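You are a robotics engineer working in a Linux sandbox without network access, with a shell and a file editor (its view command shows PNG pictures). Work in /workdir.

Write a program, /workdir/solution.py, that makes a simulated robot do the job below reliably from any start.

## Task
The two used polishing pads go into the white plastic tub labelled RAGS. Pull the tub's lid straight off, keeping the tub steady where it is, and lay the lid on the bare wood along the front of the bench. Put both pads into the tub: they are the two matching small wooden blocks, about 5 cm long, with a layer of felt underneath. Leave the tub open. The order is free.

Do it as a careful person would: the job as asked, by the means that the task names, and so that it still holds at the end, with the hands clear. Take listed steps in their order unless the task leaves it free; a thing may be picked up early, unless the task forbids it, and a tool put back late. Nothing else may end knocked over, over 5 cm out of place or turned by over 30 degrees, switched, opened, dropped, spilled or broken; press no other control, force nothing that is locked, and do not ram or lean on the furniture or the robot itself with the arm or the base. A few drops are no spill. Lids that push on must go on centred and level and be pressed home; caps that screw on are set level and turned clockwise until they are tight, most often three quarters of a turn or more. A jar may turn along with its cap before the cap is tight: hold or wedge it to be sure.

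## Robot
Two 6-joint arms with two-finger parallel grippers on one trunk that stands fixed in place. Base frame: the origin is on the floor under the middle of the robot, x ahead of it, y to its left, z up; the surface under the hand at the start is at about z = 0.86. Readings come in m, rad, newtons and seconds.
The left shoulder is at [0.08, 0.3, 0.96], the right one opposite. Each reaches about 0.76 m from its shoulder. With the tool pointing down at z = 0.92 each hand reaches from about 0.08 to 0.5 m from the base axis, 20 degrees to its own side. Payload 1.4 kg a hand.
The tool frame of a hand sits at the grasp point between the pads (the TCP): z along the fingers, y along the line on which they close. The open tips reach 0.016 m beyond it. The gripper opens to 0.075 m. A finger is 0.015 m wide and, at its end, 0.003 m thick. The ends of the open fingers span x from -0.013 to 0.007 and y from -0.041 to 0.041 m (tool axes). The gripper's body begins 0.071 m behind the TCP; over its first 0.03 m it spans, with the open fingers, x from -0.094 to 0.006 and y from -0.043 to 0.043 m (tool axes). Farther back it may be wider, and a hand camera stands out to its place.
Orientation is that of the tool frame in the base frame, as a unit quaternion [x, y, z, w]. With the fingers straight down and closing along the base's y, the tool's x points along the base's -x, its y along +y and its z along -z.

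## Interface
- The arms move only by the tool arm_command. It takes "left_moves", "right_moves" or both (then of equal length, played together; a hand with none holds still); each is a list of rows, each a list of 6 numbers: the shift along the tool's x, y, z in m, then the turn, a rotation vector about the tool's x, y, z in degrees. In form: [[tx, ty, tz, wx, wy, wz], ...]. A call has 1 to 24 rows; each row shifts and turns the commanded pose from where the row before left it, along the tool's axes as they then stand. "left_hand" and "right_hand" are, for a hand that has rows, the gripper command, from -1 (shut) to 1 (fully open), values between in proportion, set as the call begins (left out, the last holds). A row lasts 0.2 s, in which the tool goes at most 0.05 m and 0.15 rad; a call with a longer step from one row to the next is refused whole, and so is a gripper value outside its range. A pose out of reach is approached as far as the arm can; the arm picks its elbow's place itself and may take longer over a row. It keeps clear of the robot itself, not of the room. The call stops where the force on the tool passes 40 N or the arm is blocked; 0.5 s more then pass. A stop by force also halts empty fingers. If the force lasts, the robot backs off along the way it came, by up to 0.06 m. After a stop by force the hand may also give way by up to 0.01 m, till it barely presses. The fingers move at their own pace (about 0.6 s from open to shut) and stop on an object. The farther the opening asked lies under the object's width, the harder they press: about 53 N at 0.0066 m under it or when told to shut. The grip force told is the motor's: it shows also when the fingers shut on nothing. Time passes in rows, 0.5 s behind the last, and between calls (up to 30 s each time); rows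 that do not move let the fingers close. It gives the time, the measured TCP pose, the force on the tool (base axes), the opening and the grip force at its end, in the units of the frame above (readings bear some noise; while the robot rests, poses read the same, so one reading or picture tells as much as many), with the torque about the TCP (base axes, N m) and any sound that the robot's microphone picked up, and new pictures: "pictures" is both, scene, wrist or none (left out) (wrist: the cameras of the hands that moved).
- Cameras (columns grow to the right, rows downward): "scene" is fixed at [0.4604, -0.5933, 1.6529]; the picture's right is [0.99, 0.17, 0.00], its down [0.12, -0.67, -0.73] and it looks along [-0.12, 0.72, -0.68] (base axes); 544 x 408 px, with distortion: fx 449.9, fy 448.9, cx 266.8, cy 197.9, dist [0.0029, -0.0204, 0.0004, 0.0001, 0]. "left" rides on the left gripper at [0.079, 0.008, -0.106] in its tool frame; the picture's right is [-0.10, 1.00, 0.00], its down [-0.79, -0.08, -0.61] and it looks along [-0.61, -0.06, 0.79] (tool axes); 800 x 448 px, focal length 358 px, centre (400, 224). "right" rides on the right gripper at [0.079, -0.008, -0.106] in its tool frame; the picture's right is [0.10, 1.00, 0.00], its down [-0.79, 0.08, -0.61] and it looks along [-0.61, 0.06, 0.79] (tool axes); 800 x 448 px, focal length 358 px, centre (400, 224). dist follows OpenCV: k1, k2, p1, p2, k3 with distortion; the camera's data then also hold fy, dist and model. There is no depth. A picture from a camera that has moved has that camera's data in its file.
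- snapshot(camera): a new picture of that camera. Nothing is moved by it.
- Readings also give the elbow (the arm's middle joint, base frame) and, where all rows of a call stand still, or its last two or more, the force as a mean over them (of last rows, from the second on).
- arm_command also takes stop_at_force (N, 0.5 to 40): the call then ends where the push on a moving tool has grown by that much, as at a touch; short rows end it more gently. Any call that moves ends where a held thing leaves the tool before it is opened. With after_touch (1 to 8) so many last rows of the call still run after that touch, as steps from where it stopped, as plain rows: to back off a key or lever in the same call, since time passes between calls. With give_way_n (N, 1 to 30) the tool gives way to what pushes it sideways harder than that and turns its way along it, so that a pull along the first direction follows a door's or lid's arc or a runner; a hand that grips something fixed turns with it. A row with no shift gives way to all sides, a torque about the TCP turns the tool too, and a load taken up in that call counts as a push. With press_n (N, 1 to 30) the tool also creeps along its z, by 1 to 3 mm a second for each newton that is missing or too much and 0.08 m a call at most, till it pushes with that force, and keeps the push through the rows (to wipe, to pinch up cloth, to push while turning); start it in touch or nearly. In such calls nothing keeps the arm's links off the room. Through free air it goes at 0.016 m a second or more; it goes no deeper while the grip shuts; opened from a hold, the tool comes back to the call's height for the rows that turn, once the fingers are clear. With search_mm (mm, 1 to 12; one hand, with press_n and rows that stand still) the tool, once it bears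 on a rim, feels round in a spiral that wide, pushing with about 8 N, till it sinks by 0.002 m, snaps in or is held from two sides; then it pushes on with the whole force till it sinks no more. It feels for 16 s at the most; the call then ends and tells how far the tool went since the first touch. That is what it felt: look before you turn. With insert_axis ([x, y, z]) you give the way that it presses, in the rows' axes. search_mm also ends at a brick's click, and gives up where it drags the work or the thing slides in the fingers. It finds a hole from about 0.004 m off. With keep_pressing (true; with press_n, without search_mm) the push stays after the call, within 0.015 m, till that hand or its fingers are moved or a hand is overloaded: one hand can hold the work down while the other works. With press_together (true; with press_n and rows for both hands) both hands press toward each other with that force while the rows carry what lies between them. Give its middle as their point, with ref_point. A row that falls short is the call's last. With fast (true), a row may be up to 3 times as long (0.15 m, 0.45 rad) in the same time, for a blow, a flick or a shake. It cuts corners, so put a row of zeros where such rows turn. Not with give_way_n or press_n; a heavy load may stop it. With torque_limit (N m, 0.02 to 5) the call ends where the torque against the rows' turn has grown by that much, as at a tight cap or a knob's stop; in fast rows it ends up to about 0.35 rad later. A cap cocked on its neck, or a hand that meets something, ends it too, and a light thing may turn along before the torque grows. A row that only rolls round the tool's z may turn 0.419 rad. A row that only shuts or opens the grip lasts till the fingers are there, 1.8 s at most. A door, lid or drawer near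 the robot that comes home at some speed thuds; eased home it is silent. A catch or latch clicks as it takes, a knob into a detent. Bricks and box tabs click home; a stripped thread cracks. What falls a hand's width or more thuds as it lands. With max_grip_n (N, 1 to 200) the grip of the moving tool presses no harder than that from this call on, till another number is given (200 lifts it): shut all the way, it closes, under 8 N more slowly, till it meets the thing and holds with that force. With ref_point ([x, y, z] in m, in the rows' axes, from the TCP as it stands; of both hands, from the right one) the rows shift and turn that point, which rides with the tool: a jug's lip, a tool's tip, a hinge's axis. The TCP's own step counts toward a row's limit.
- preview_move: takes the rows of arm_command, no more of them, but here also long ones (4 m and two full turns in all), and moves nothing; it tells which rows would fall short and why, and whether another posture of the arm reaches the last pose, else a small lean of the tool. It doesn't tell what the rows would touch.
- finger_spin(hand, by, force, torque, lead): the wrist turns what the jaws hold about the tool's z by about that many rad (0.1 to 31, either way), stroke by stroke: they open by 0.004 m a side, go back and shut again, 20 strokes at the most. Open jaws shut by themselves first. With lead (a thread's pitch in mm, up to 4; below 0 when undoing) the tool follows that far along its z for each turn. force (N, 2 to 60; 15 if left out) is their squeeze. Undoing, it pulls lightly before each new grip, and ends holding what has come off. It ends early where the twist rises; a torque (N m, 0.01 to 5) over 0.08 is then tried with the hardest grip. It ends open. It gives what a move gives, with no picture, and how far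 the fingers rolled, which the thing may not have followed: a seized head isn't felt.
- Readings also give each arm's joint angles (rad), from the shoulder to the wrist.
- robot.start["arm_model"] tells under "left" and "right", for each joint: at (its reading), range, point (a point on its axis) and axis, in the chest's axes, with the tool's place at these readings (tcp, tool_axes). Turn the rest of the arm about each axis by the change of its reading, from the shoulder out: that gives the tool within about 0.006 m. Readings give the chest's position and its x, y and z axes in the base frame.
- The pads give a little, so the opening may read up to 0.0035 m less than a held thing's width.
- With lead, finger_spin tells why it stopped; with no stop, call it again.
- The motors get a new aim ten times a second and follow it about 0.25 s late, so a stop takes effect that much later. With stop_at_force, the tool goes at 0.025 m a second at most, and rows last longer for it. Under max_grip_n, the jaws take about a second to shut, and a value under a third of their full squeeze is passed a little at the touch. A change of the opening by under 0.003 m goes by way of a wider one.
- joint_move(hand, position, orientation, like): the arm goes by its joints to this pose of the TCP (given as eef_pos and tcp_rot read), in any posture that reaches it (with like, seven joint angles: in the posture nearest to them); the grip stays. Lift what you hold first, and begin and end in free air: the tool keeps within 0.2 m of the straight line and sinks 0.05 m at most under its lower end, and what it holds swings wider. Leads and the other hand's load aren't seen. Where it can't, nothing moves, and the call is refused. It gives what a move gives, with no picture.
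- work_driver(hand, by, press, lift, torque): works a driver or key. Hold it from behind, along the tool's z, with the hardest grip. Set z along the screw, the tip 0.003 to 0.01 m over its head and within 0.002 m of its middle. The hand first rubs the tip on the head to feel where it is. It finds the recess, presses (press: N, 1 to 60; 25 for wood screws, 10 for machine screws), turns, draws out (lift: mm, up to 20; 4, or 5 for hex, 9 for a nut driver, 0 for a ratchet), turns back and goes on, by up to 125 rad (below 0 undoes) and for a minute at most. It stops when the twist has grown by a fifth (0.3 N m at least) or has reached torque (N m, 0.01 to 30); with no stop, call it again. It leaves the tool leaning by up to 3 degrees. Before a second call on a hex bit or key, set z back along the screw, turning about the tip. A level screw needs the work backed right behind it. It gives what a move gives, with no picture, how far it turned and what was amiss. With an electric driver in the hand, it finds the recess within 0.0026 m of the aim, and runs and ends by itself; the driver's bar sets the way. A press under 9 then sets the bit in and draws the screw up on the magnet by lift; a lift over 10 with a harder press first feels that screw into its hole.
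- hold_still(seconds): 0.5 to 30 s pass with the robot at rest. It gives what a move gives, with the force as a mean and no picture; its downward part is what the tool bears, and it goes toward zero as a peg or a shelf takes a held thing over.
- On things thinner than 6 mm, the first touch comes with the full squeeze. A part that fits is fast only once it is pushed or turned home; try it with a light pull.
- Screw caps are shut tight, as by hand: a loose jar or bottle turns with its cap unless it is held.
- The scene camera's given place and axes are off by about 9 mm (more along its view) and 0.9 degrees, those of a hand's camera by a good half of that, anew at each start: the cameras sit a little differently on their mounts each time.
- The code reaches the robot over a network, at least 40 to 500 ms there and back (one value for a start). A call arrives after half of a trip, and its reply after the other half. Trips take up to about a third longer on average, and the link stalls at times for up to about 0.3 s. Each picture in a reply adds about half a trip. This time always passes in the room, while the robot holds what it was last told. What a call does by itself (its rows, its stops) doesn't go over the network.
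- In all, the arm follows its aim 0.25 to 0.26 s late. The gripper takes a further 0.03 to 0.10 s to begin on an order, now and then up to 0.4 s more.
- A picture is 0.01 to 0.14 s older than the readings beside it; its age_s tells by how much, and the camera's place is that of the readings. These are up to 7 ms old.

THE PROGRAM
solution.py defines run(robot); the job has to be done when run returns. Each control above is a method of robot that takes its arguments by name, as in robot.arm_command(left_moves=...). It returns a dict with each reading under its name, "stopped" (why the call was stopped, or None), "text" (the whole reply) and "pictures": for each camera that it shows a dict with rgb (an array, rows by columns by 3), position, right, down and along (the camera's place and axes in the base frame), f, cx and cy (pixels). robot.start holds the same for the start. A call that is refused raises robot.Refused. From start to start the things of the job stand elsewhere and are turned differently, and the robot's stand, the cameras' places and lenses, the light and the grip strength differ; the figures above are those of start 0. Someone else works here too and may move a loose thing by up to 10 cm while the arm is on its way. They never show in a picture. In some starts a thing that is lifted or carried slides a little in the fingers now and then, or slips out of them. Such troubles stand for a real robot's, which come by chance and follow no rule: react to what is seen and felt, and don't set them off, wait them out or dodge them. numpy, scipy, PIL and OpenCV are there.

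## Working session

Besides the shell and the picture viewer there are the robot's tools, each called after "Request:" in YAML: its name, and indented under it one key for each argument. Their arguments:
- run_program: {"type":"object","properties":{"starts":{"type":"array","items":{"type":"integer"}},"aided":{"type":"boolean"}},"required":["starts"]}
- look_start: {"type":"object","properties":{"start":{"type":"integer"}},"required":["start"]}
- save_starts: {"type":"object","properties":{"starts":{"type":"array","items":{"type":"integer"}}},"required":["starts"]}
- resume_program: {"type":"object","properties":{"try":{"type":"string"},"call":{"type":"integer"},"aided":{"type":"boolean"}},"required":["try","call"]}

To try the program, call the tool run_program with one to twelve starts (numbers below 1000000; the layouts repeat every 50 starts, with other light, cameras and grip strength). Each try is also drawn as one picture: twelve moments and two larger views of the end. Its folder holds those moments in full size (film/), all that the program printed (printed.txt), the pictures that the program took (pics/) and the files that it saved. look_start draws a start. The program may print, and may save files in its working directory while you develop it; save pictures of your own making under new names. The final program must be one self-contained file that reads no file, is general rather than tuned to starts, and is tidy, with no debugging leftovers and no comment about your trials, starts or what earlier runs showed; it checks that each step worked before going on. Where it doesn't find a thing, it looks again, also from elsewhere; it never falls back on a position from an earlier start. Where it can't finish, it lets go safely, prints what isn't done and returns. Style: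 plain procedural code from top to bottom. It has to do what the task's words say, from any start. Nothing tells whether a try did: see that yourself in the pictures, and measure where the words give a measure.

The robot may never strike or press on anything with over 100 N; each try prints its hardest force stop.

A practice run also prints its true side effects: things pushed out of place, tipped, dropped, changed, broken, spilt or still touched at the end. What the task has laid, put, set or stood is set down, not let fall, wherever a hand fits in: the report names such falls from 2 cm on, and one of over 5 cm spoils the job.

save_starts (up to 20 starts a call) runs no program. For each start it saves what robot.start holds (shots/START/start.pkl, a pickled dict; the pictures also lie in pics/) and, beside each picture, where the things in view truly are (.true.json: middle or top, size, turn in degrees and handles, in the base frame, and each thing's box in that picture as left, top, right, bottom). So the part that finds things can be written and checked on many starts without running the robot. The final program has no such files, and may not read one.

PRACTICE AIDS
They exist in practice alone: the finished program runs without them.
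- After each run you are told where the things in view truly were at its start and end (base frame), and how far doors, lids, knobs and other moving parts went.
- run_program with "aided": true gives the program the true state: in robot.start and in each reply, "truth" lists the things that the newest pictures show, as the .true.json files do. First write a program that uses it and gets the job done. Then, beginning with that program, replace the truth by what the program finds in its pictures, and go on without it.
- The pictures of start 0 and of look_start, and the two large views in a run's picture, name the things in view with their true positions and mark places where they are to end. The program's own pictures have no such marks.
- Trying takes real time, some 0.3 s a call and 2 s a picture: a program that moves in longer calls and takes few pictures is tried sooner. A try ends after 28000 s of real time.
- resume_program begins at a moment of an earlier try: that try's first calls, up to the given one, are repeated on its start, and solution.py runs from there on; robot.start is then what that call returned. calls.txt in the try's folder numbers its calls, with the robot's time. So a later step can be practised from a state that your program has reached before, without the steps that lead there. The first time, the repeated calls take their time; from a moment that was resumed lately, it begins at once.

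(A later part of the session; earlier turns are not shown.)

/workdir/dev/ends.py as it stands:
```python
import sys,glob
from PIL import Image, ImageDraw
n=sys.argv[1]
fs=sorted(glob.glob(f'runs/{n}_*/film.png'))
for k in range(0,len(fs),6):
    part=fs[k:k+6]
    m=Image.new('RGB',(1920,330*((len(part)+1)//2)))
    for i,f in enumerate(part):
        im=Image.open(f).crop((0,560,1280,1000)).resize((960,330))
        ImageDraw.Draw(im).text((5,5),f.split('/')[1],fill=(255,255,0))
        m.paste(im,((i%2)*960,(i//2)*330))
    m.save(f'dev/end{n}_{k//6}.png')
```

View /workdir/runs/110_start256/film.png

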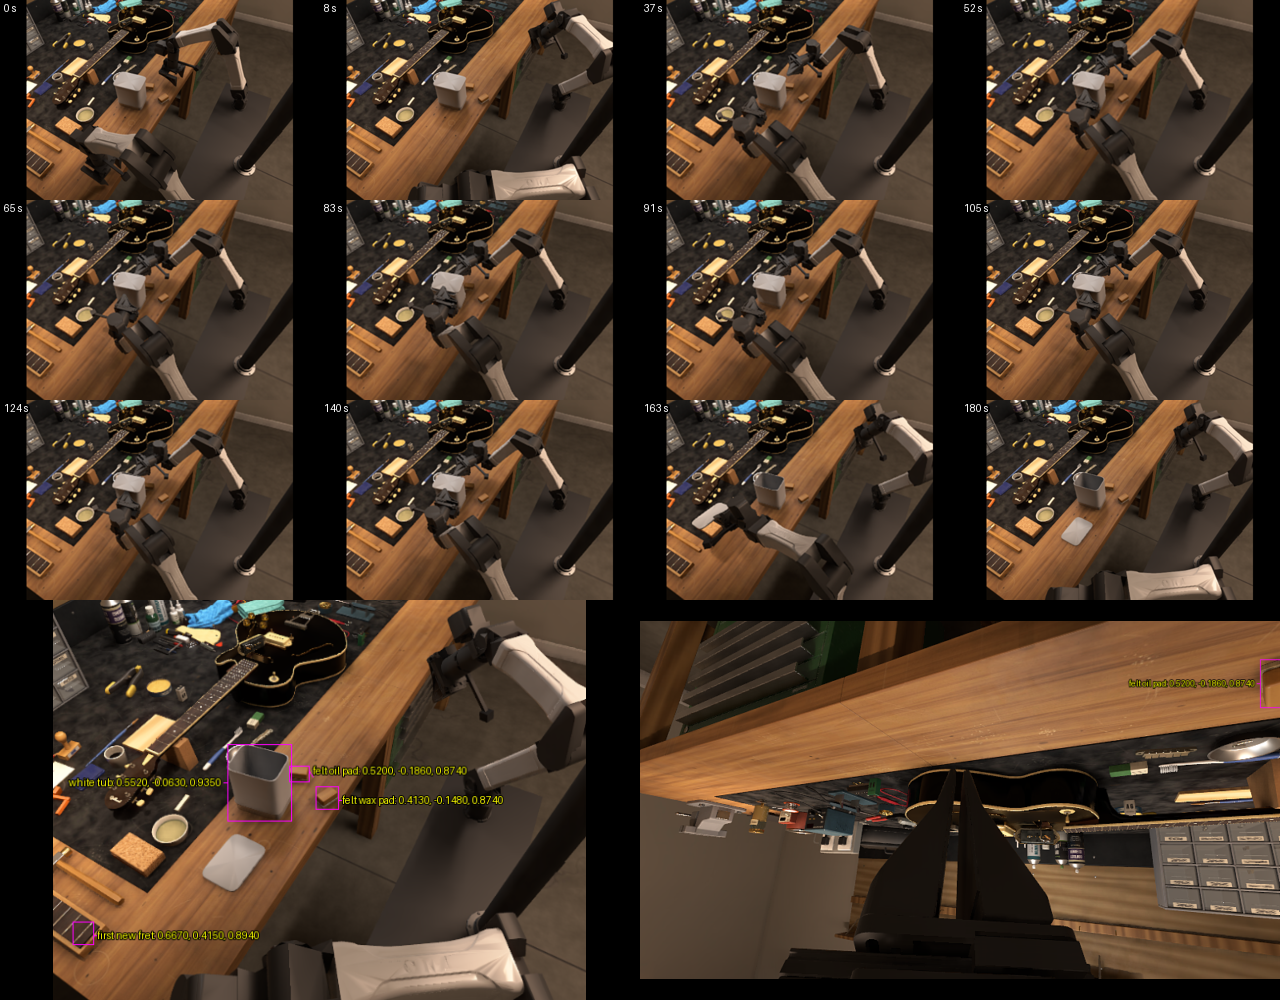

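Request:
run_program:
  starts: [281,282,284,285,286,287,288,290,291,292,293,295]

```text
start 281: the program ran to its end; ended at 263 s after 130 calls; force stops 0; side effects: none; picture: runs/111_start281/film.png
truly, at the start (base frame, m): white tub middle [0.511, 0.144, 0.935], turned 122.0 degrees; felt oil pad middle [0.519, -0.284, 0.874], turned 30.0 degrees; felt wax pad middle [0.553, -0.049, 0.874], turned 162.0 degrees; white tub lid middle [0.511, 0.144, 1.014], turned 122.0 degrees; guitar bridge middle [0.695, -0.215, 0.869], turned -10.0 degrees; first new fret middle [0.667, 0.465, 0.894], slid to 0.0 (shut 0.0, open 0.002); sanding block middle [0.715, 0.27, 0.878], turned -2.0 degrees; oil dish middle [0.695, 0.18, 0.874], turned -90.0 degrees; steel screw dish middle [0.695, -0.115, 0.872], turned -90.0 degrees; green buffing compound bar middle [0.753, -0.268, 0.871], turned -84.0 degrees; practice fingerboard middle [0.745, 0.465, 0.875], turned -90.0 degrees; bone nut blank middle [0.735, 0.095, 0.866], turned -82.0 degrees; fret hammer middle [0.775, 0.375, 0.87], turned 0.0 degrees; old toothbrush middle [0.765, -0.12, 0.871], turned -88.0 degrees; D tuning key middle [0.799, 0.165, 0.905], turned to -0.0 degrees (shut 0.0, open 360.0); A tuning key middle [0.799, 0.13, 0.914], turned to -0.0 degrees (shut 0.0, open 360.0)
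truly, at the end (base frame, m): white tub middle [0.513, 0.153, 0.935], turned 124.0 degrees; bench front strip top [0.505, -0.65, 0.86], turned -90.0 degrees; felt oil pad middle [0.52, 0.113, 0.89], turned -61.0 degrees; felt wax pad middle [0.508, 0.142, 0.89], turned -61.0 degrees; white tub lid middle [0.516, -0.444, 0.863], turned 84.0 degrees
truly, parts that move: first new fret slides from 0 (shut) to 2 (open) mm: 0 at the start, 0 to 0 on the way, 0 at the end; D tuning key turns from 0 (shut) to 360 (open) degrees: -0 at the start, -0 to -0 on the way, -0 at the end; A tuning key turns from 0 (shut) to 360 (open) degrees: -0 at the start, -0 to -0 on the way, -0 at the end; low E tuning key turns from 0 (shut) to 360 (open) degrees: -0 at the start, -0 to -0 on the way, -0 at the end; tailpiece turns from 0 (shut) to 110 (open) degrees: -0 at the start, -0 to -0 on the way, -0 at the end; pickup selector switch turns from -22 (shut) to 22 (open) degrees: -0 at the start, -0 to -0 on the way, -0 at the end; bass thumbwheel turns from 0 (shut) to 360 (open) degrees: 0 at the start, 0 to 0 on the way, 0 at the end; second new fret slides from 0 (shut) to 2 (open) mm: 0 at the start, 0 to 0 on the way, 0 at the end

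start 282: the program ran to its end; ended at 204 s after 103 calls; force stops 0; side effects: none; picture: runs/111_start282/film.png
truly, at the start (base frame, m): white tub middle [0.54, 0.14, 0.935], turned 146.0 degrees; felt oil pad middle [0.533, -0.1, 0.874], turned -165.0 degrees; felt wax pad middle [0.421, -0.174, 0.874], turned 167.0 degrees; white tub lid middle [0.54, 0.14, 1.014], turned 146.0 degrees; guitar bridge middle [0.695, -0.215, 0.869], turned -10.0 degrees; first new fret middle [0.667, 0.465, 0.894], slid to 0.0 (shut 0.0, open 0.002); sanding block middle [0.715, 0.27, 0.878], turned -2.0 degrees; oil dish middle [0.695, 0.18, 0.874], turned -90.0 degrees; second new fret middle [0.701, 0.465, 0.894], slid to 0.0 (shut 0.0, open 0.002); steel screw dish middle [0.695, -0.115, 0.872], turned -90.0 degrees; green buffing compound bar middle [0.753, -0.268, 0.871], turned -84.0 degrees; third new fret middle [0.733, 0.465, 0.894], slid to 0.0 (shut 0.0, open 0.002); practice fingerboard middle [0.745, 0.465, 0.875], turned -90.0 degrees; bone nut blank middle [0.735, 0.095, 0.866], turned -82.0 degrees; fret hammer middle [0.775, 0.375, 0.87], turned 0.0 degrees; old toothbrush middle [0.765, -0.12, 0.871], turned -88.0 degrees
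truly, at the end (base frame, m): white tub middle [0.543, 0.152, 0.935], turned 148.0 degrees; bench front strip top [0.505, -0.65, 0.86], turned -90.0 degrees; felt wax pad middle [0.565, 0.125, 0.878], turned -149.0 degrees; white tub lid middle [0.513, -0.313, 0.863], turned 90.0 degrees
truly, parts that move: first new fret slides from 0 (shut) to 2 (open) mm: 0 at the start, 0 to 0 on the way, 0 at the end; second new fret slides from 0 (shut) to 2 (open) mm: 0 at the start, 0 to 0 on the way, 0 at the end; third new fret slides from 0 (shut) to 2 (open) mm: 0 at the start, 0 to 0 on the way, 0 at the end; low E tuning key turns from 0 (shut) to 360 (open) degrees: -0 at the start, -0 to -0 on the way, -0 at the end; A tuning key turns from 0 (shut) to 360 (open) degrees: -0 at the start, -0 to -0 on the way, -0 at the end; D tuning key turns from 0 (shut) to 360 (open) degrees: -0 at the start, -0 to -0 on the way, -0 at the end; high E tuning key turns from 0 (shut) to 360 (open) degrees: 0 at the start, 0 to 0 on the way, 0 at the end; pickup selector switch turns from -22 (shut) to 22 (open) degrees: -0 at the start, -0 to -0 on the way, -0 at the end

start 284: the program ran to its end; ended at 221 s after 112 calls; force stops 0; side effects: none; picture: runs/111_start284/film.png
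truly, at the start (base frame, m): white tub middle [0.506, 0.094, 0.935], turned 111.0 degrees; felt oil pad middle [0.547, -0.096, 0.874], turned -139.0 degrees; felt wax pad middle [0.5, -0.182, 0.874], turned 88.0 degrees; white tub lid middle [0.506, 0.094, 1.014], turned 111.0 degrees; guitar bridge middle [0.695, -0.215, 0.869], turned -10.0 degrees; first new fret middle [0.667, 0.465, 0.894], slid to 0.0 (shut 0.0, open 0.002); sanding block middle [0.715, 0.27, 0.878], turned -2.0 degrees; oil dish middle [0.695, 0.18, 0.874], turned -90.0 degrees; second new fret middle [0.701, 0.465, 0.894], slid to 0.0 (shut 0.0, open 0.002); steel screw dish middle [0.695, -0.115, 0.872], turned -90.0 degrees; green buffing compound bar middle [0.753, -0.268, 0.871], turned -84.0 degrees; third new fret middle [0.733, 0.465, 0.894], slid to 0.0 (shut 0.0, open 0.002); practice fingerboard middle [0.745, 0.465, 0.875], turned -90.0 degrees; bone nut blank middle [0.735, 0.095, 0.866], turned -82.0 degrees; fret hammer middle [0.775, 0.375, 0.87], turned 0.0 degrees; old toothbrush middle [0.765, -0.12, 0.871], turned -88.0 degrees
truly, at the end (base frame, m): white tub middle [0.507, 0.097, 0.935], turned 112.0 degrees; bench front strip top [0.505, -0.65, 0.86], turned -90.0 degrees; felt oil pad middle [0.503, 0.118, 0.89], turned 97.0 degrees; felt wax pad middle [0.523, 0.089, 0.88], turned 36.0 degrees; white tub lid middle [0.522, -0.331, 0.863], turned 3.0 degrees
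truly, parts that move: first new fret slides from 0 (shut) to 2 (open) mm: 0 at the start, 0 to 0 on the way, 0 at the end; second new fret slides from 0 (shut) to 2 (open) mm: 0 at the start, 0 to 0 on the way, 0 at the end; third new fret slides from 0 (shut) to 2 (open) mm: 0 at the start, 0 to 0 on the way, 0 at the end; low E tuning key turns from 0 (shut) to 360 (open) degrees: -0 at the start, -0 to -0 on the way, -0 at the end; A tuning key turns from 0 (shut) to 360 (open) degrees: -0 at the start, -0 to -0 on the way, -0 at the end; D tuning key turns from 0 (shut) to 360 (open) degrees: -0 at the start, -0 to -0 on the way, -0 at the end; pickup selector switch turns from -22 (shut) to 22 (open) degrees: -0 at the start, -0 to -0 on the way, -0 at the end; high E tuning key turns from 0 (shut) to 360 (open) degrees: 0 at the start, 0 to 0 on the way, 0 at the end

start 285: the program ran to its end; ended at 242 s after 127 calls; force stops 0; side effects: none; picture: runs/111_start285/film.png
truly, at the start (base frame, m): white tub middle [0.535, 0.128, 0.935], turned 14.0 degrees; bench front strip top [0.505, -0.6, 0.86], turned -90.0 degrees; felt oil pad middle [0.446, -0.111, 0.874], turned 115.0 degrees; felt wax pad middle [0.407, -0.205, 0.874], turned -30.0 degrees; white tub lid middle [0.535, 0.128, 1.014], turned 14.0 degrees; oil dish middle [0.695, 0.23, 0.874], turned -90.0 degrees; sanding block middle [0.715, 0.32, 0.878], turned -2.0 degrees; guitar bridge middle [0.695, -0.165, 0.869], turned -10.0 degrees; first new fret middle [0.667, 0.515, 0.894], slid to 0.0 (shut 0.0, open 0.002); green buffing compound bar middle [0.753, -0.218, 0.871], turned -84.0 degrees; bone nut blank middle [0.735, 0.145, 0.866], turned -82.0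 degrees; steel screw dish middle [0.695, -0.065, 0.872], turned -90.0 degrees; practice fingerboard middle [0.745, 0.515, 0.875], turned -90.0 degrees; D tuning key middle [0.799, 0.215, 0.905], turned to -0.0 degrees (shut 0.0, open 360.0); A tuning key middle [0.799, 0.18, 0.914], turned to -0.0 degrees (shut 0.0, open 360.0); fret hammer middle [0.775, 0.425, 0.87], turned 0.0 degrees
truly, at the end (base frame, m): white tub middle [0.538, 0.13, 0.935], turned 12.0 degrees; bench front strip top [0.505, -0.6, 0.86], turned -90.0 degrees; felt oil pad middle [0.538, 0.112, 0.906], turned -162.0 degrees; white tub lid middle [0.52, -0.379, 0.863], turned -92.0 degrees
truly, parts that move: first new fret slides from 0 (shut) to 2 (open) mm: 0 at the start, 0 to 0 on the way, 0 at the end; D tuning key turns from 0 (shut) to 360 (open) degrees: -0 at the start, -0 to -0 on the way, -0 at the end; A tuning key turns from 0 (shut) to 360 (open) degrees: -0 at the start, -0 to -0 on the way, -0 at the end; low E tuning key turns from 0 (shut) to 360 (open) degrees: -0 at the start, -0 to -0 on the way, -0 at the end; pickup selector switch turns from -22 (shut) to 22 (open) degrees: -0 at the start, -0 to -0 on the way, -0 at the end; second new fret slides from 0 (shut) to 2 (open) mm: 0 at the start, 0 to 0 on the way, 0 at the end; third new fret slides from 0 (shut) to 2 (open) mm: 0 at the start, 0 to 0 on the way, 0 at the end

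start 286: the program ran to its end; ended at 229 s after 110 calls; force stops 0; side effects: none; picture: runs/111_start286/film.png
truly, at the start (base frame, m): white tub middle [0.514, 0.146, 0.935], turned -15.0 degrees; bench front strip top [0.505, -0.6, 0.86], turned -90.0 degrees; felt oil pad middle [0.586, -0.193, 0.874], turned -119.0 degrees; felt wax pad middle [0.425, 0.005, 0.874], turned -45.0 degrees; white tub lid middle [0.514, 0.146, 1.014], turned -15.0 degrees; guitar bridge middle [0.695, -0.165, 0.869], turned -10.0 degrees; green buffing compound bar middle [0.753, -0.218, 0.871], turned -84.0 degrees; pickup screw middle [0.688, -0.065, 0.869], turned -77.0 degrees; pickup screw middle [0.699, -0.068, 0.869], turned -109.0 degrees; steel screw dish middle [0.695, -0.065, 0.872], turned -90.0 degrees; practice fingerboard middle [0.745, 0.515, 0.875], turned -90.0 degrees; old toothbrush middle [0.765, -0.07, 0.871], turned -88.0 degrees
truly, at the end (base frame, m): white tub middle [0.515, 0.152, 0.935], turned -14.0 degrees; bench front strip top [0.505, -0.6, 0.86], turned -90.0 degrees; felt oil pad middle [0.544, 0.129, 0.89], turned 115.0 degrees; felt wax pad middle [0.479, 0.156, 0.878], turned -89.0 degrees; white tub lid middle [0.497, -0.332, 0.863], turned -92.0 degrees
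truly, parts that move: low E tuning key turns from 0 (shut) to 360 (open) degrees: -0 at the start, -0 to -0 on the way, -0 at the end; A tuning key turns from 0 (shut) to 360 (open) degrees: -0 at the start, -0 to -0 on the way, -0 at the end; D tuning key turns from 0 (shut) to 360 (open) degrees: -0 at the start, -0 to -0 on the way, -0 at the end; first new fret slides from 0 (shut) to 2 (open) mm: 0 at the start, 0 to 0 on the way, 0 at the end; pickup selector switch turns from -22 (shut) to 22 (open) degrees: -0 at the start, -0 to -0 on the way, -0 at the end; bass thumbwheel turns from 0 (shut) to 360 (open) degrees: 0 at the start, 0 to 0 on the way, 0 at the end; second new fret slides from 0 (shut) to 2 (open) mm: 0 at the start, 0 to 0 on the way, 0 at the end; third new fret slides from 0 (shut) to 2 (open) mm: 0 at the start, 0 to 0 on the way, 0 at the end
Setback: the right camera does not show the pad where it was expected.

start 287: the program ran to its end; ended at 226 s after 119 calls; force stops 0; side effects: none; picture: runs/111_start287/film.png
truly, at the start (base frame, m): white tub middle [0.544, 0.194, 0.935], turned 75.0 degrees; felt oil pad middle [0.585, -0.14, 0.874], turned -140.0 degrees; felt wax pad middle [0.451, -0.057, 0.874], turned 164.0 degrees; white tub lid middle [0.544, 0.194, 1.014], turned 75.0 degrees; guitar bridge middle [0.695, -0.215, 0.869], turned -10.0 degrees; pickup screw middle [0.688, -0.115, 0.869], turned -77.0 degrees; steel screw dish middle [0.695, -0.115, 0.872], turned -90.0 degrees; pickup screw middle [0.699, -0.118, 0.869], turned -109.0 degrees; green buffing compound bar middle [0.753, -0.268, 0.871], turned -84.0 degrees
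truly, at the end (base frame, m): white tub middle [0.545, 0.204, 0.935], turned 77.0 degrees; bench front strip top [0.505, -0.65, 0.86], turned -90.0 degrees; felt oil pad middle [0.532, 0.176, 0.878], turned -3.0 degrees; felt wax pad middle [0.55, 0.219, 0.891], turned -128.0 degrees; white tub lid middle [0.496, -0.277, 0.863], turned 69.0 degrees
truly, parts that move: low E tuning key turns from 0 (shut) to 360 (open) degrees: -0 at the start, -0 to -0 on the way, -0 at the end; D tuning key turns from 0 (shut) to 360 (open) degrees: -0 at the start, -0 to -0 on the way, -0 at the end; first new fret slides from 0 (shut) to 2 (open) mm: 0 at the start, 0 to 0 on the way, 0 at the end; second new fret slides from 0 (shut) to 2 (open) mm: 0 at the start, 0 to 0 on the way, 0 at the end; A tuning key turns from 0 (shut) to 360 (open) degrees: -0 at the start, -0 to -0 on the way, -0 at the end; pickup selector switch turns from -22 (shut) to 22 (open) degrees: -0 at the start, -0 to -0 on the way, -0 at the end

start 288: the program ran to its end; ended at 252 s after 108 calls; force stops 0; side effects: none; picture: runs/111_start288/film.png
truly, at the start (base frame, m): white tub middle [0.528, 0.119, 0.935], turned -20.0 degrees; felt oil pad middle [0.545, -0.146, 0.874], turned -130.0 degrees; felt wax pad middle [0.427, -0.099, 0.874], turned 128.0 degrees; white tub lid middle [0.528, 0.119, 1.014], turned -20.0 degrees; first new fret middle [0.667, 0.415, 0.894], slid to 0.0 (shut 0.0, open 0.002); second new fret middle [0.701, 0.415, 0.894], slid to 0.0 (shut 0.0, open 0.002); steel screw dish middle [0.695, -0.165, 0.872], turned -90.0 degrees; sanding block middle [0.715, 0.22, 0.878], turned -2.0 degrees; oil dish middle [0.695, 0.13,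 0.874], turned -90.0 degrees; third new fret middle [0.733, 0.415, 0.894], slid to 0.0 (shut 0.0, open 0.002); practice fingerboard middle [0.745, 0.415, 0.875], turned -90.0 degrees; fret hammer middle [0.775, 0.325, 0.87], turned 0.0 degrees; bone nut blank middle [0.735, 0.045, 0.866], turned -82.0 degrees; D tuning key middle [0.799, 0.115, 0.905], turned to -0.0 degrees (shut 0.0, open 360.0)
truly, at the end (base frame, m): white tub middle [0.534, 0.127, 0.935], turned -19.0 degrees; bench front strip top [0.505, -0.7, 0.86], turned -90.0 degrees; felt wax pad middle [0.547, 0.124, 0.906], turned 126.0 degrees; white tub lid middle [0.503, -0.32, 0.863], turned -90.0 degrees; first new fret middle [0.667, 0.415, 0.894], slid to 0.0 (shut 0.0, open 0.002)
truly, parts that move: first new fret slides from 0 (shut) to 2 (open) mm: 0 at the start, 0 to 0 on the way, 0 at the end; second new fret slides from 0 (shut) to 2 (open) mm: 0 at the start, 0 to 0 on the way, 0 at the end; third new fret slides from 0 (shut) to 2 (open) mm: 0 at the start, 0 to 0 on the way, 0 at the end; D tuning key turns from 0 (shut) to 360 (open) degrees: -0 at the start, -0 to -0 on the way, -0 at the end; A tuning key turns from 0 (shut) to 360 (open) degrees: -0 at the start, -0 to -0 on the way, -0 at the end; low E tuning key turns from 0 (shut) to 360 (open) degrees: -0 at the start, -0 to -0 on the way, -0 at the end; pickup selector switch turns from -22 (shut) to 22 (open) degrees: -0 at the start, -0 to -0 on the way, -0 at the end; high E tuning key turns from 0 (shut) to 360 (open) degrees: 0 at the start, 0 to 0 on the way, 0 at the end

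start 290: the program ran to its end; ended at 213 s after 113 calls; force stops 0; side effects: none; picture: runs/111_start290/film.png
truly, at the start (base frame, m): white tub middle [0.547, 0.047, 0.935], turned -162.0 degrees; felt oil pad middle [0.572, -0.149, 0.874], turned -21.0 degrees; felt wax pad middle [0.524, -0.287, 0.874], turned 13.0 degrees; guitar bridge middle [0.695, -0.265, 0.869], turned -10.0 degrees; pickup screw middle [0.688, -0.165, 0.869], turned -77.0 degrees; white tub lid middle [0.547, 0.047, 1.014], turned -162.0 degrees; steel screw dish middle [0.695, -0.165, 0.872], turned -90.0 degrees; pickup screw middle [0.699, -0.168, 0.869], turned -109.0 degrees; sanding block middle [0.715, 0.22, 0.878], turned -2.0 degrees; oil dish middle [0.695, 0.13, 0.874], turned -90.0 degrees; third new fret middle [0.733, 0.415, 0.894], slid to 0.0 (shut 0.0, open 0.002); practice fingerboard middle [0.745, 0.415, 0.875], turned -90.0 degrees; old toothbrush middle [0.765, -0.17, 0.871], turned -88.0 degrees; fret hammer middle [0.775, 0.325, 0.87], turned 0.0 degrees; bone nut blank middle [0.735, 0.045, 0.866], turned -82.0 degrees; D tuning key middle [0.799, 0.115, 0.905], turned to -0.0 degrees (shut 0.0, open 360.0)
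truly, at the end (base frame, m): white tub middle [0.549, 0.044, 0.935], turned -162.0 degrees; bench front strip top [0.505, -0.7, 0.86], turned -90.0 degrees; white tub lid middle [0.505, 0.237, 0.863], turned -91.0 degrees
truly, parts that move: third new fret slides from 0 (shut) to 2 (open) mm: 0 at the start, 0 to 0 on the way, 0 at the end; D tuning key turns from 0 (shut) to 360 (open) degrees: -0 at the start, -0 to -0 on the way, -0 at the end; first new fret slides from 0 (shut) to 2 (open) mm: 0 at the start, 0 to 0 on the way, 0 at the end; second new fret slides from 0 (shut) to 2 (open) mm: 0 at the start, 0 to 0 on the way, 0 at the end; A tuning key turns from 0 (shut) to 360 (open) degrees: -0 at the start, -0 to -0 on the way, -0 at the end; low E tuning key turns from 0 (shut) to 360 (open) degrees: -0 at the start, -0 to -0 on the way, -0 at the end; B tuning key turns from 0 (shut) to 360 (open) degrees: 0 at the start, 0 to 0 on the way, 0 at the end; G tuning key turns from 0 (shut) to 360 (open) degrees: 0 at the start, 0 to 0 on the way, 0 at the end

start 291: the program ran to its end; ended at 217 s after 101 calls; force stops 0; side effects: none; picture: runs/111_start291/film.png
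truly, at the start (base frame, m): white tub middle [0.507, 0.131, 0.935], turned -7.0 degrees; felt oil pad middle [0.572, -0.198, 0.874], turned -163.0 degrees; felt wax pad middle [0.531, -0.095, 0.874], turned 88.0 degrees; white tub lid middle [0.507, 0.131, 1.014], turned -7.0 degrees; guitar bridge middle [0.695, -0.265, 0.869], turned -10.0 degrees; sanding block middle [0.715, 0.22, 0.878], turned -2.0 degrees; steel screw dish middle [0.695, -0.165, 0.872], turned -90.0 degrees; oil dish middle [0.695, 0.13, 0.874], turned -90.0 degrees; practice fingerboard middle [0.745, 0.415, 0.875], turned -90.0 degrees; old toothbrush middle [0.765, -0.17, 0.871], turned -88.0 degrees; fret hammer middle [0.775, 0.325, 0.87], turned 0.0 degrees; bone nut blank middle [0.735, 0.045, 0.866], turned -82.0 degrees; D tuning key middle [0.799, 0.115, 0.905], turned to -0.0 degrees (shut 0.0, open 360.0)
truly, at the end (base frame, m): white tub middle [0.513, 0.137, 0.935], turned -6.0 degrees; bench front strip top [0.505, -0.7, 0.86], turned -90.0 degrees; white tub lid middle [0.503, -0.351, 0.863], turned -95.0 degrees
truly, parts that move: D tuning key turns from 0 (shut) to 360 (open) degrees: -0 at the start, -0 to -0 on the way, -0 at the end; low E tuning key turns from 0 (shut) to 360 (open) degrees: -0 at the start, -0 to -0 on the way, -0 at the end; A tuning key turns from 0 (shut) to 360 (open) degrees: -0 at the start, -0 to -0 on the way, -0 at the end; G tuning key turns from 0 (shut) to 360 (open) degrees: 0 at the start, 0 to 0 on the way, 0 at the end; high E tuning key turns from 0 (shut) to 360 (open) degrees: 0 at the start, 0 to 0 on the way, 0 at the end; B tuning key turns from 0 (shut) to 360 (open) degrees: 0 at the start, 0 to 0 on the way,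 0 at the end; pickup selector switch turns from -22 (shut) to 22 (open) degrees: -0 at the start, -0 to -0 on the way, -0 at the end

start 292: the program ran to its end; ended at 243 s after 114 calls; force stops 0; side effects: none; picture: runs/111_start292/film.png
truly, at the start (base frame, m): white tub middle [0.553, 0.11, 0.935], turned 90.0 degrees; felt oil pad middle [0.572, -0.236, 0.874], turned 95.0 degrees; felt wax pad middle [0.437, -0.232, 0.874], turned 26.0 degrees; white tub lid middle [0.553, 0.11, 1.014], turned 90.0 degrees; oil dish middle [0.695, 0.23, 0.874], turned -90.0 degrees; sanding block middle [0.715, 0.32, 0.878], turned -2.0 degrees; first new fret middle [0.667, 0.515, 0.894], slid to 0.0 (shut 0.0, open 0.002); bone nut blank middle [0.735, 0.145, 0.866], turned -82.0 degrees; practice fingerboard middle [0.745, 0.515, 0.875], turned -90.0 degrees; guitar bridge middle [0.695, -0.165, 0.869], turned -10.0 degrees; D tuning key middle [0.799, 0.215, 0.905], turned to -0.0 degrees (shut 0.0, open 360.0); fret hammer middle [0.775, 0.425, 0.87], turned 0.0 degrees; A tuning key middle [0.799, 0.18, 0.914], turned to -0.0 degrees (shut 0.0, open 360.0); low E tuning key middle [0.799, 0.145, 0.922], turned to -0.0 degrees (shut 0.0, open 360.0)
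truly, at the end (base frame, m): white tub middle [0.557, 0.118, 0.935], turned 88.0 degrees; bench front strip top [0.505, -0.6, 0.86], turned -90.0 degrees
truly, parts that move: first new fret slides from 0 (shut) to 2 (open) mm: 0 at the start, 0 to 0 on the way, 0 at the end; D tuning key turns from 0 (shut) to 360 (open) degrees: -0 at the start, -0 to -0 on the way, -0 at the end; A tuning key turns from 0 (shut) to 360 (open) degrees: -0 at the start, -0 to -0 on the way, -0 at the end; low E tuning key turns from 0 (shut) to 360 (open) degrees: -0 at the start, -0 to -0 on the way, -0 at the end; pickup selector switch turns from -22 (shut) to 22 (open) degrees: -0 at the start, -0 to -0 on the way, -0 at the end; bass thumbwheel turns from 0 (shut) to 360 (open) degrees: 0 at the start, 0 to 0 on the way, 0 at the end

start 293: the program ran to its end; ended at 220 s after 100 calls; force stops 0; side effects: none; picture: runs/111_start293/film.png
truly, at the start (base frame, m): white tub middle [0.477, 0.123, 0.935], turned -12.0 degrees; bench front strip top [0.455, -0.65, 0.86], turned -90.0 degrees; felt oil pad middle [0.399, -0.102, 0.874], turned 124.0 degrees; felt wax pad middle [0.504, -0.219, 0.874], turned 34.0 degrees; white tub lid middle [0.477, 0.123, 1.014], turned -12.0 degrees; guitar bridge middle [0.645, -0.215, 0.869], turned -10.0 degrees; first new fret middle [0.617, 0.465, 0.894], slid to 0.0 (shut 0.0, open 0.002); pickup screw middle [0.638, -0.115, 0.869], turned -77.0 degrees; green buffing compound bar middle [0.703, -0.268, 0.871], turned -84.0 degrees; steel screw dish middle [0.645, -0.115, 0.872], turned -90.0 degrees; practice fingerboard middle [0.695, 0.465, 0.875], turned -90.0 degrees; gold guitar middle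 [0.8, -0.301, 0.926], turned -90.0 degrees
truly, at the end (base frame, m): white tub middle [0.484, 0.13, 0.935], turned -11.0 degrees; bench front strip top [0.455, -0.65, 0.86], turned -90.0 degrees; felt oil pad middle [0.465, 0.108, 0.88], turned 159.0 degrees; white tub lid middle [0.46, -0.382, 0.863], turned -92.0 degrees; first new fret middle [0.617, 0.465, 0.894], slid to 0.0 (shut 0.0, open 0.002); second new fret middle [0.651, 0.465, 0.894], slid to 0.0 (shut 0.0, open 0.002)
truly, parts that move: first new fret slides from 0 (shut) to 2 (open) mm: 0 at the start, 0 to 0 on the way, 0 at the end; low E tuning key turns from 0 (shut) to 360 (open) degrees: -0 at the start, -0 to -0 on the way, -0 at the end; A tuning key turns from 0 (shut) to 360 (open) degrees: -0 at the start, -0 to -0 on the way, -0 at the end; D tuning key turns from 0 (shut) to 360 (open) degrees: -0 at the start, -0 to -0 on the way, -0 at the end; pickup selector switch turns from -22 (shut) to 22 (open) degrees: -0 at the start, -0 to -0 on the way, -0 at the end; second new fret slides from 0 (shut) to 2 (open) mm: 0 at the start, 0 to 0 on the way, 0 at the end; third new fret slides from 0 (shut) to 2 (open) mm: 0 at the start, 0 to 0 on the way, 0 at the end

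start 295: the program ran to its end; ended at 223 s after 116 calls; force stops 0; side effects: none; picture: runs/111_start295/film.png
truly, at the start (base frame, m): white tub middle [0.561, 0.164, 0.935], turned 85.0 degrees; bench front strip top [0.505, -0.65, 0.86], turned -90.0 degrees; felt oil pad middle [0.59, -0.22, 0.874], turned 71.0 degrees; felt wax pad middle [0.471, -0.249, 0.874], turned -35.0 degrees; white tub lid middle [0.561, 0.164, 1.014], turned 85.0 degrees; guitar bridge middle [0.695, -0.215, 0.869], turned -10.0 degrees; pickup screw middle [0.688, -0.115, 0.869], turned -77.0 degrees; steel screw dish middle [0.695, -0.115, 0.872], turned -90.0 degrees; pickup screw middle [0.699, -0.118, 0.869], turned -109.0 degrees; green buffing compound bar middle [0.753, -0.268, 0.871], turned -84.0 degrees; practice fingerboard middle [0.745, 0.465, 0.875], turned -90.0 degrees; old toothbrush middle [0.765, -0.12, 0.871], turned -88.0 degrees
truly, at the end (base frame, m): white tub middle [0.565, 0.171, 0.935], turned 85.0 degrees; bench front strip top [0.505, -0.65, 0.86], turned -90.0 degrees; felt oil pad middle [0.56, 0.199, 0.906], turned 4.0 degrees
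truly, parts that move: low E tuning key turns from 0 (shut) to 360 (open) degrees: -0 at the start, -0 to -0 on the way, -0 at the end; A tuning key turns from 0 (shut) to 360 (open) degrees: -0 at the start, -0 to -0 on the way, -0 at the end; D tuning key turns from 0 (shut) to 360 (open) degrees: -0 at the start, -0 to -0 on the way, -0 at the end; first new fret slides from 0 (shut) to 2 (open) mm: 0 at the start, 0 to 0 on the way, 0 at the end; second new fret slides from 0 (shut) to 2 (open) mm: 0 at the start, 0 to 0 on the way, 0 at the end; third new fret slides from 0 (shut) to 2 (open) mm: 0 at the start, 0 to 0 on the way, 0 at the end; pickup selector switch turns from -22 (shut) to 22 (open) degrees: -0 at the start, -0 to -0 on the way, -0 at the end; bass thumbwheel turns from 0 (shut) to 360 (open) degrees: 0 at the start, 0 to 0 on the way, 0 at the end
```

```bash
cd /workdir && cmp solution.py dev/final_v5.py && python3 dev/ends.py 111 && ls dev/end111*
```

```text
dev/end111_0.png
dev/end111_1.png
```

View /workdir/dev/end111_0.png

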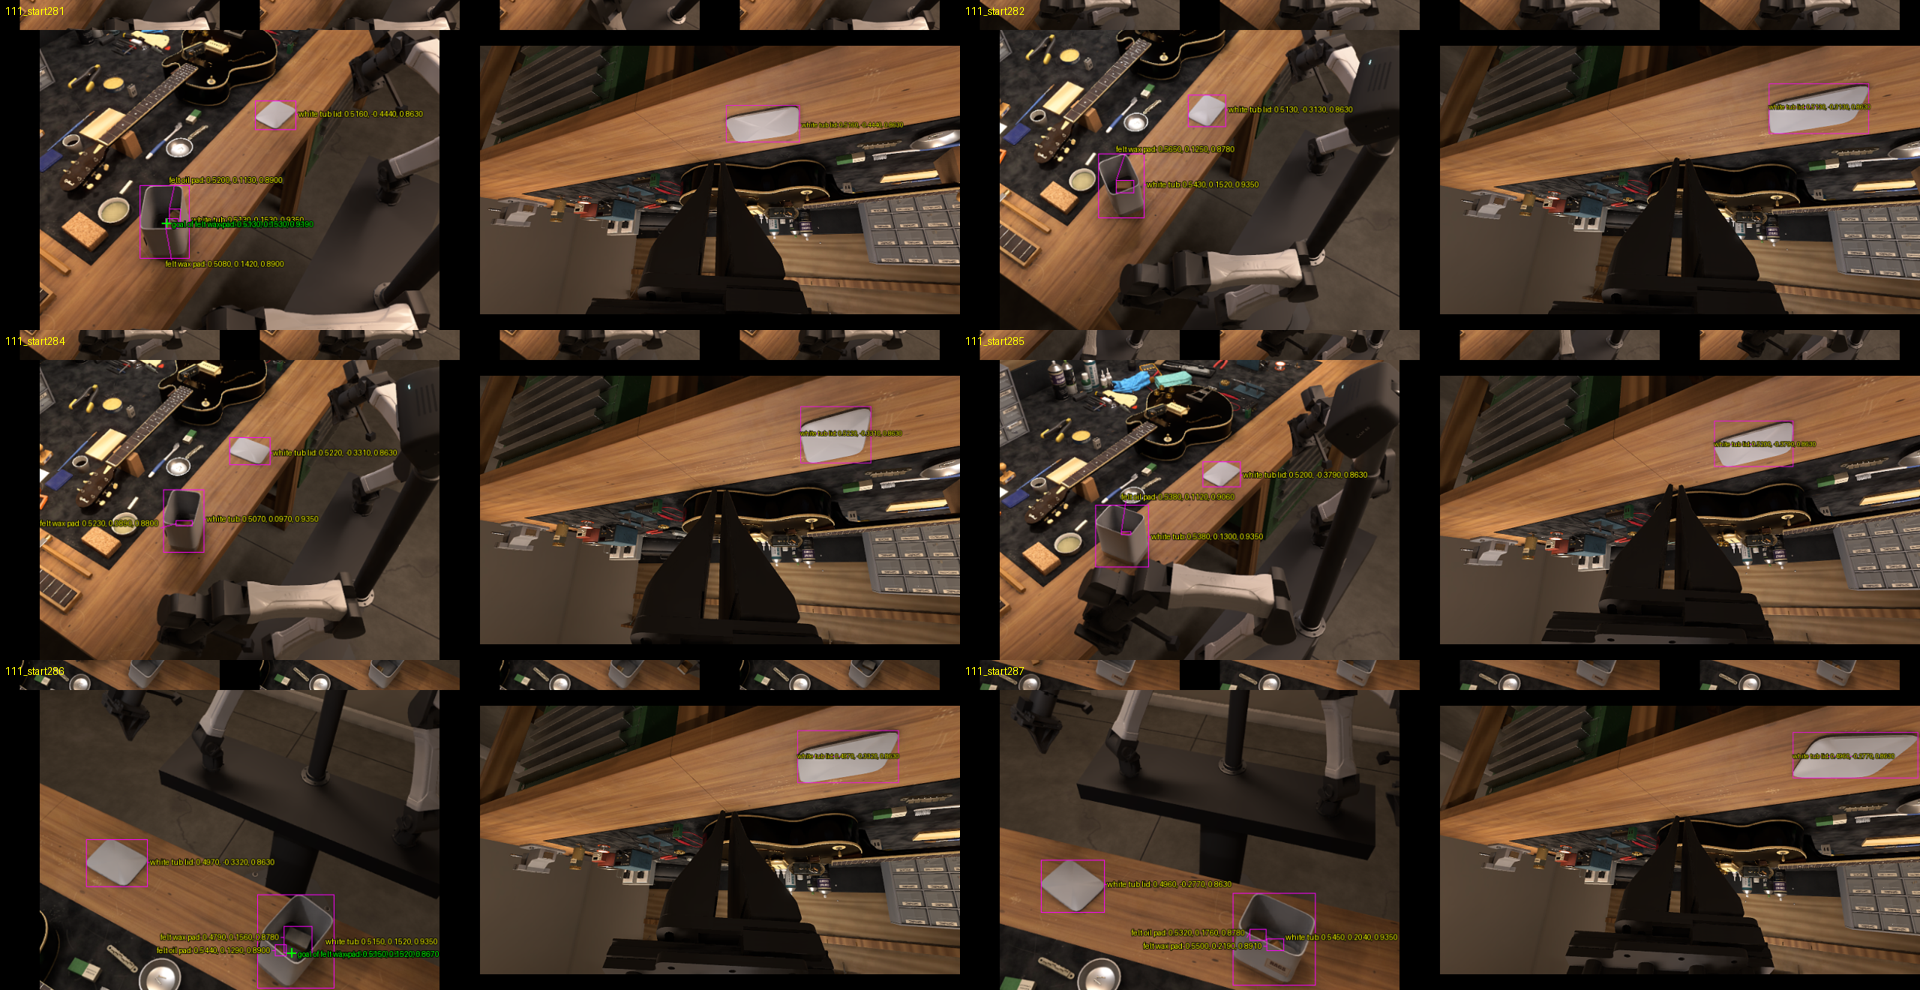

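View /workdir/dev/end111_1.png

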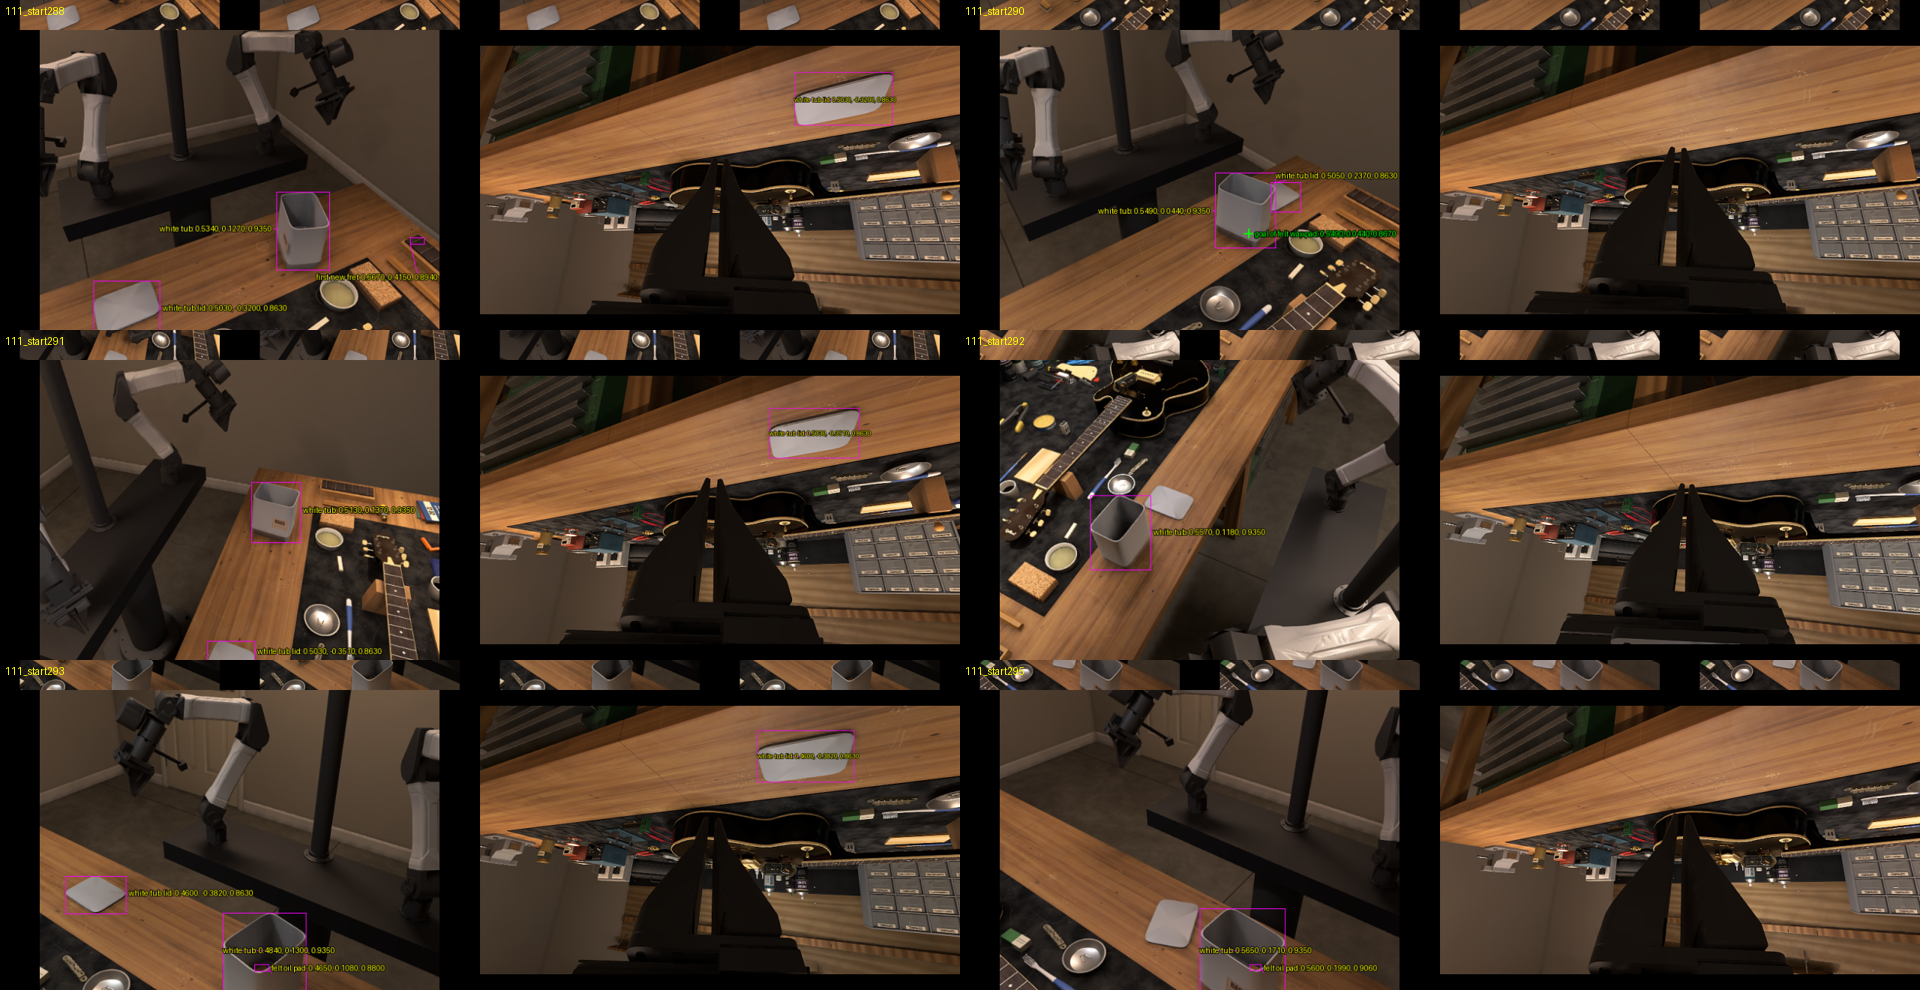

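```bash
cd /workdir && ls -d */111_start29[25]* 2>/dev/null; cat dev/ends.py; for d in $(ls -d */111_start29[25]); do echo $d; ls $d $d/film; tail -8 $d/printed.txt; done
```

```text
runs/111_start292
runs/111_start295
import sys,glob
from PIL import Image, ImageDraw
n=sys.argv[1]
fs=sorted(glob.glob(f'runs/{n}_*/film.png'))
for k in range(0,len(fs),6):
    part=fs[k:k+6]
    m=Image.new('RGB',(1920,330*((len(part)+1)//2)))
    for i,f in enumerate(part):
        im=Image.open(f).crop((0,560,1280,1000)).resize((960,330))
        ImageDraw.Draw(im).text((5,5),f.split('/')[1],fill=(255,255,0))
        m.paste(im,((i%2)*960,(i//2)*330))
    m.save(f'dev/end{n}_{k//6}.png')
runs/111_start292
runs/111_start292:
calls.txt
film
film.png
pics
printed.txt
solution.py

runs/111_start292/film:
00_0s.png
01_8s.png
02_37s.png
03_55s.png
04_72s.png
05_88s.png
06_107s.png
07_131s.png
08_153s.png
09_190s.png
10_211s.png
11_243s.png
runs/111_start295
runs/111_start295:
calls.txt
film
film.png
pics
printed.txt
solution.py

runs/111_start295/film:
00_0s.png
01_8s.png
02_33s.png
03_52s.png
04_69s.png
05_87s.png
06_98s.png
07_121s.png
08_140s.png
09_169s.png
10_192s.png
11_223s.png
```

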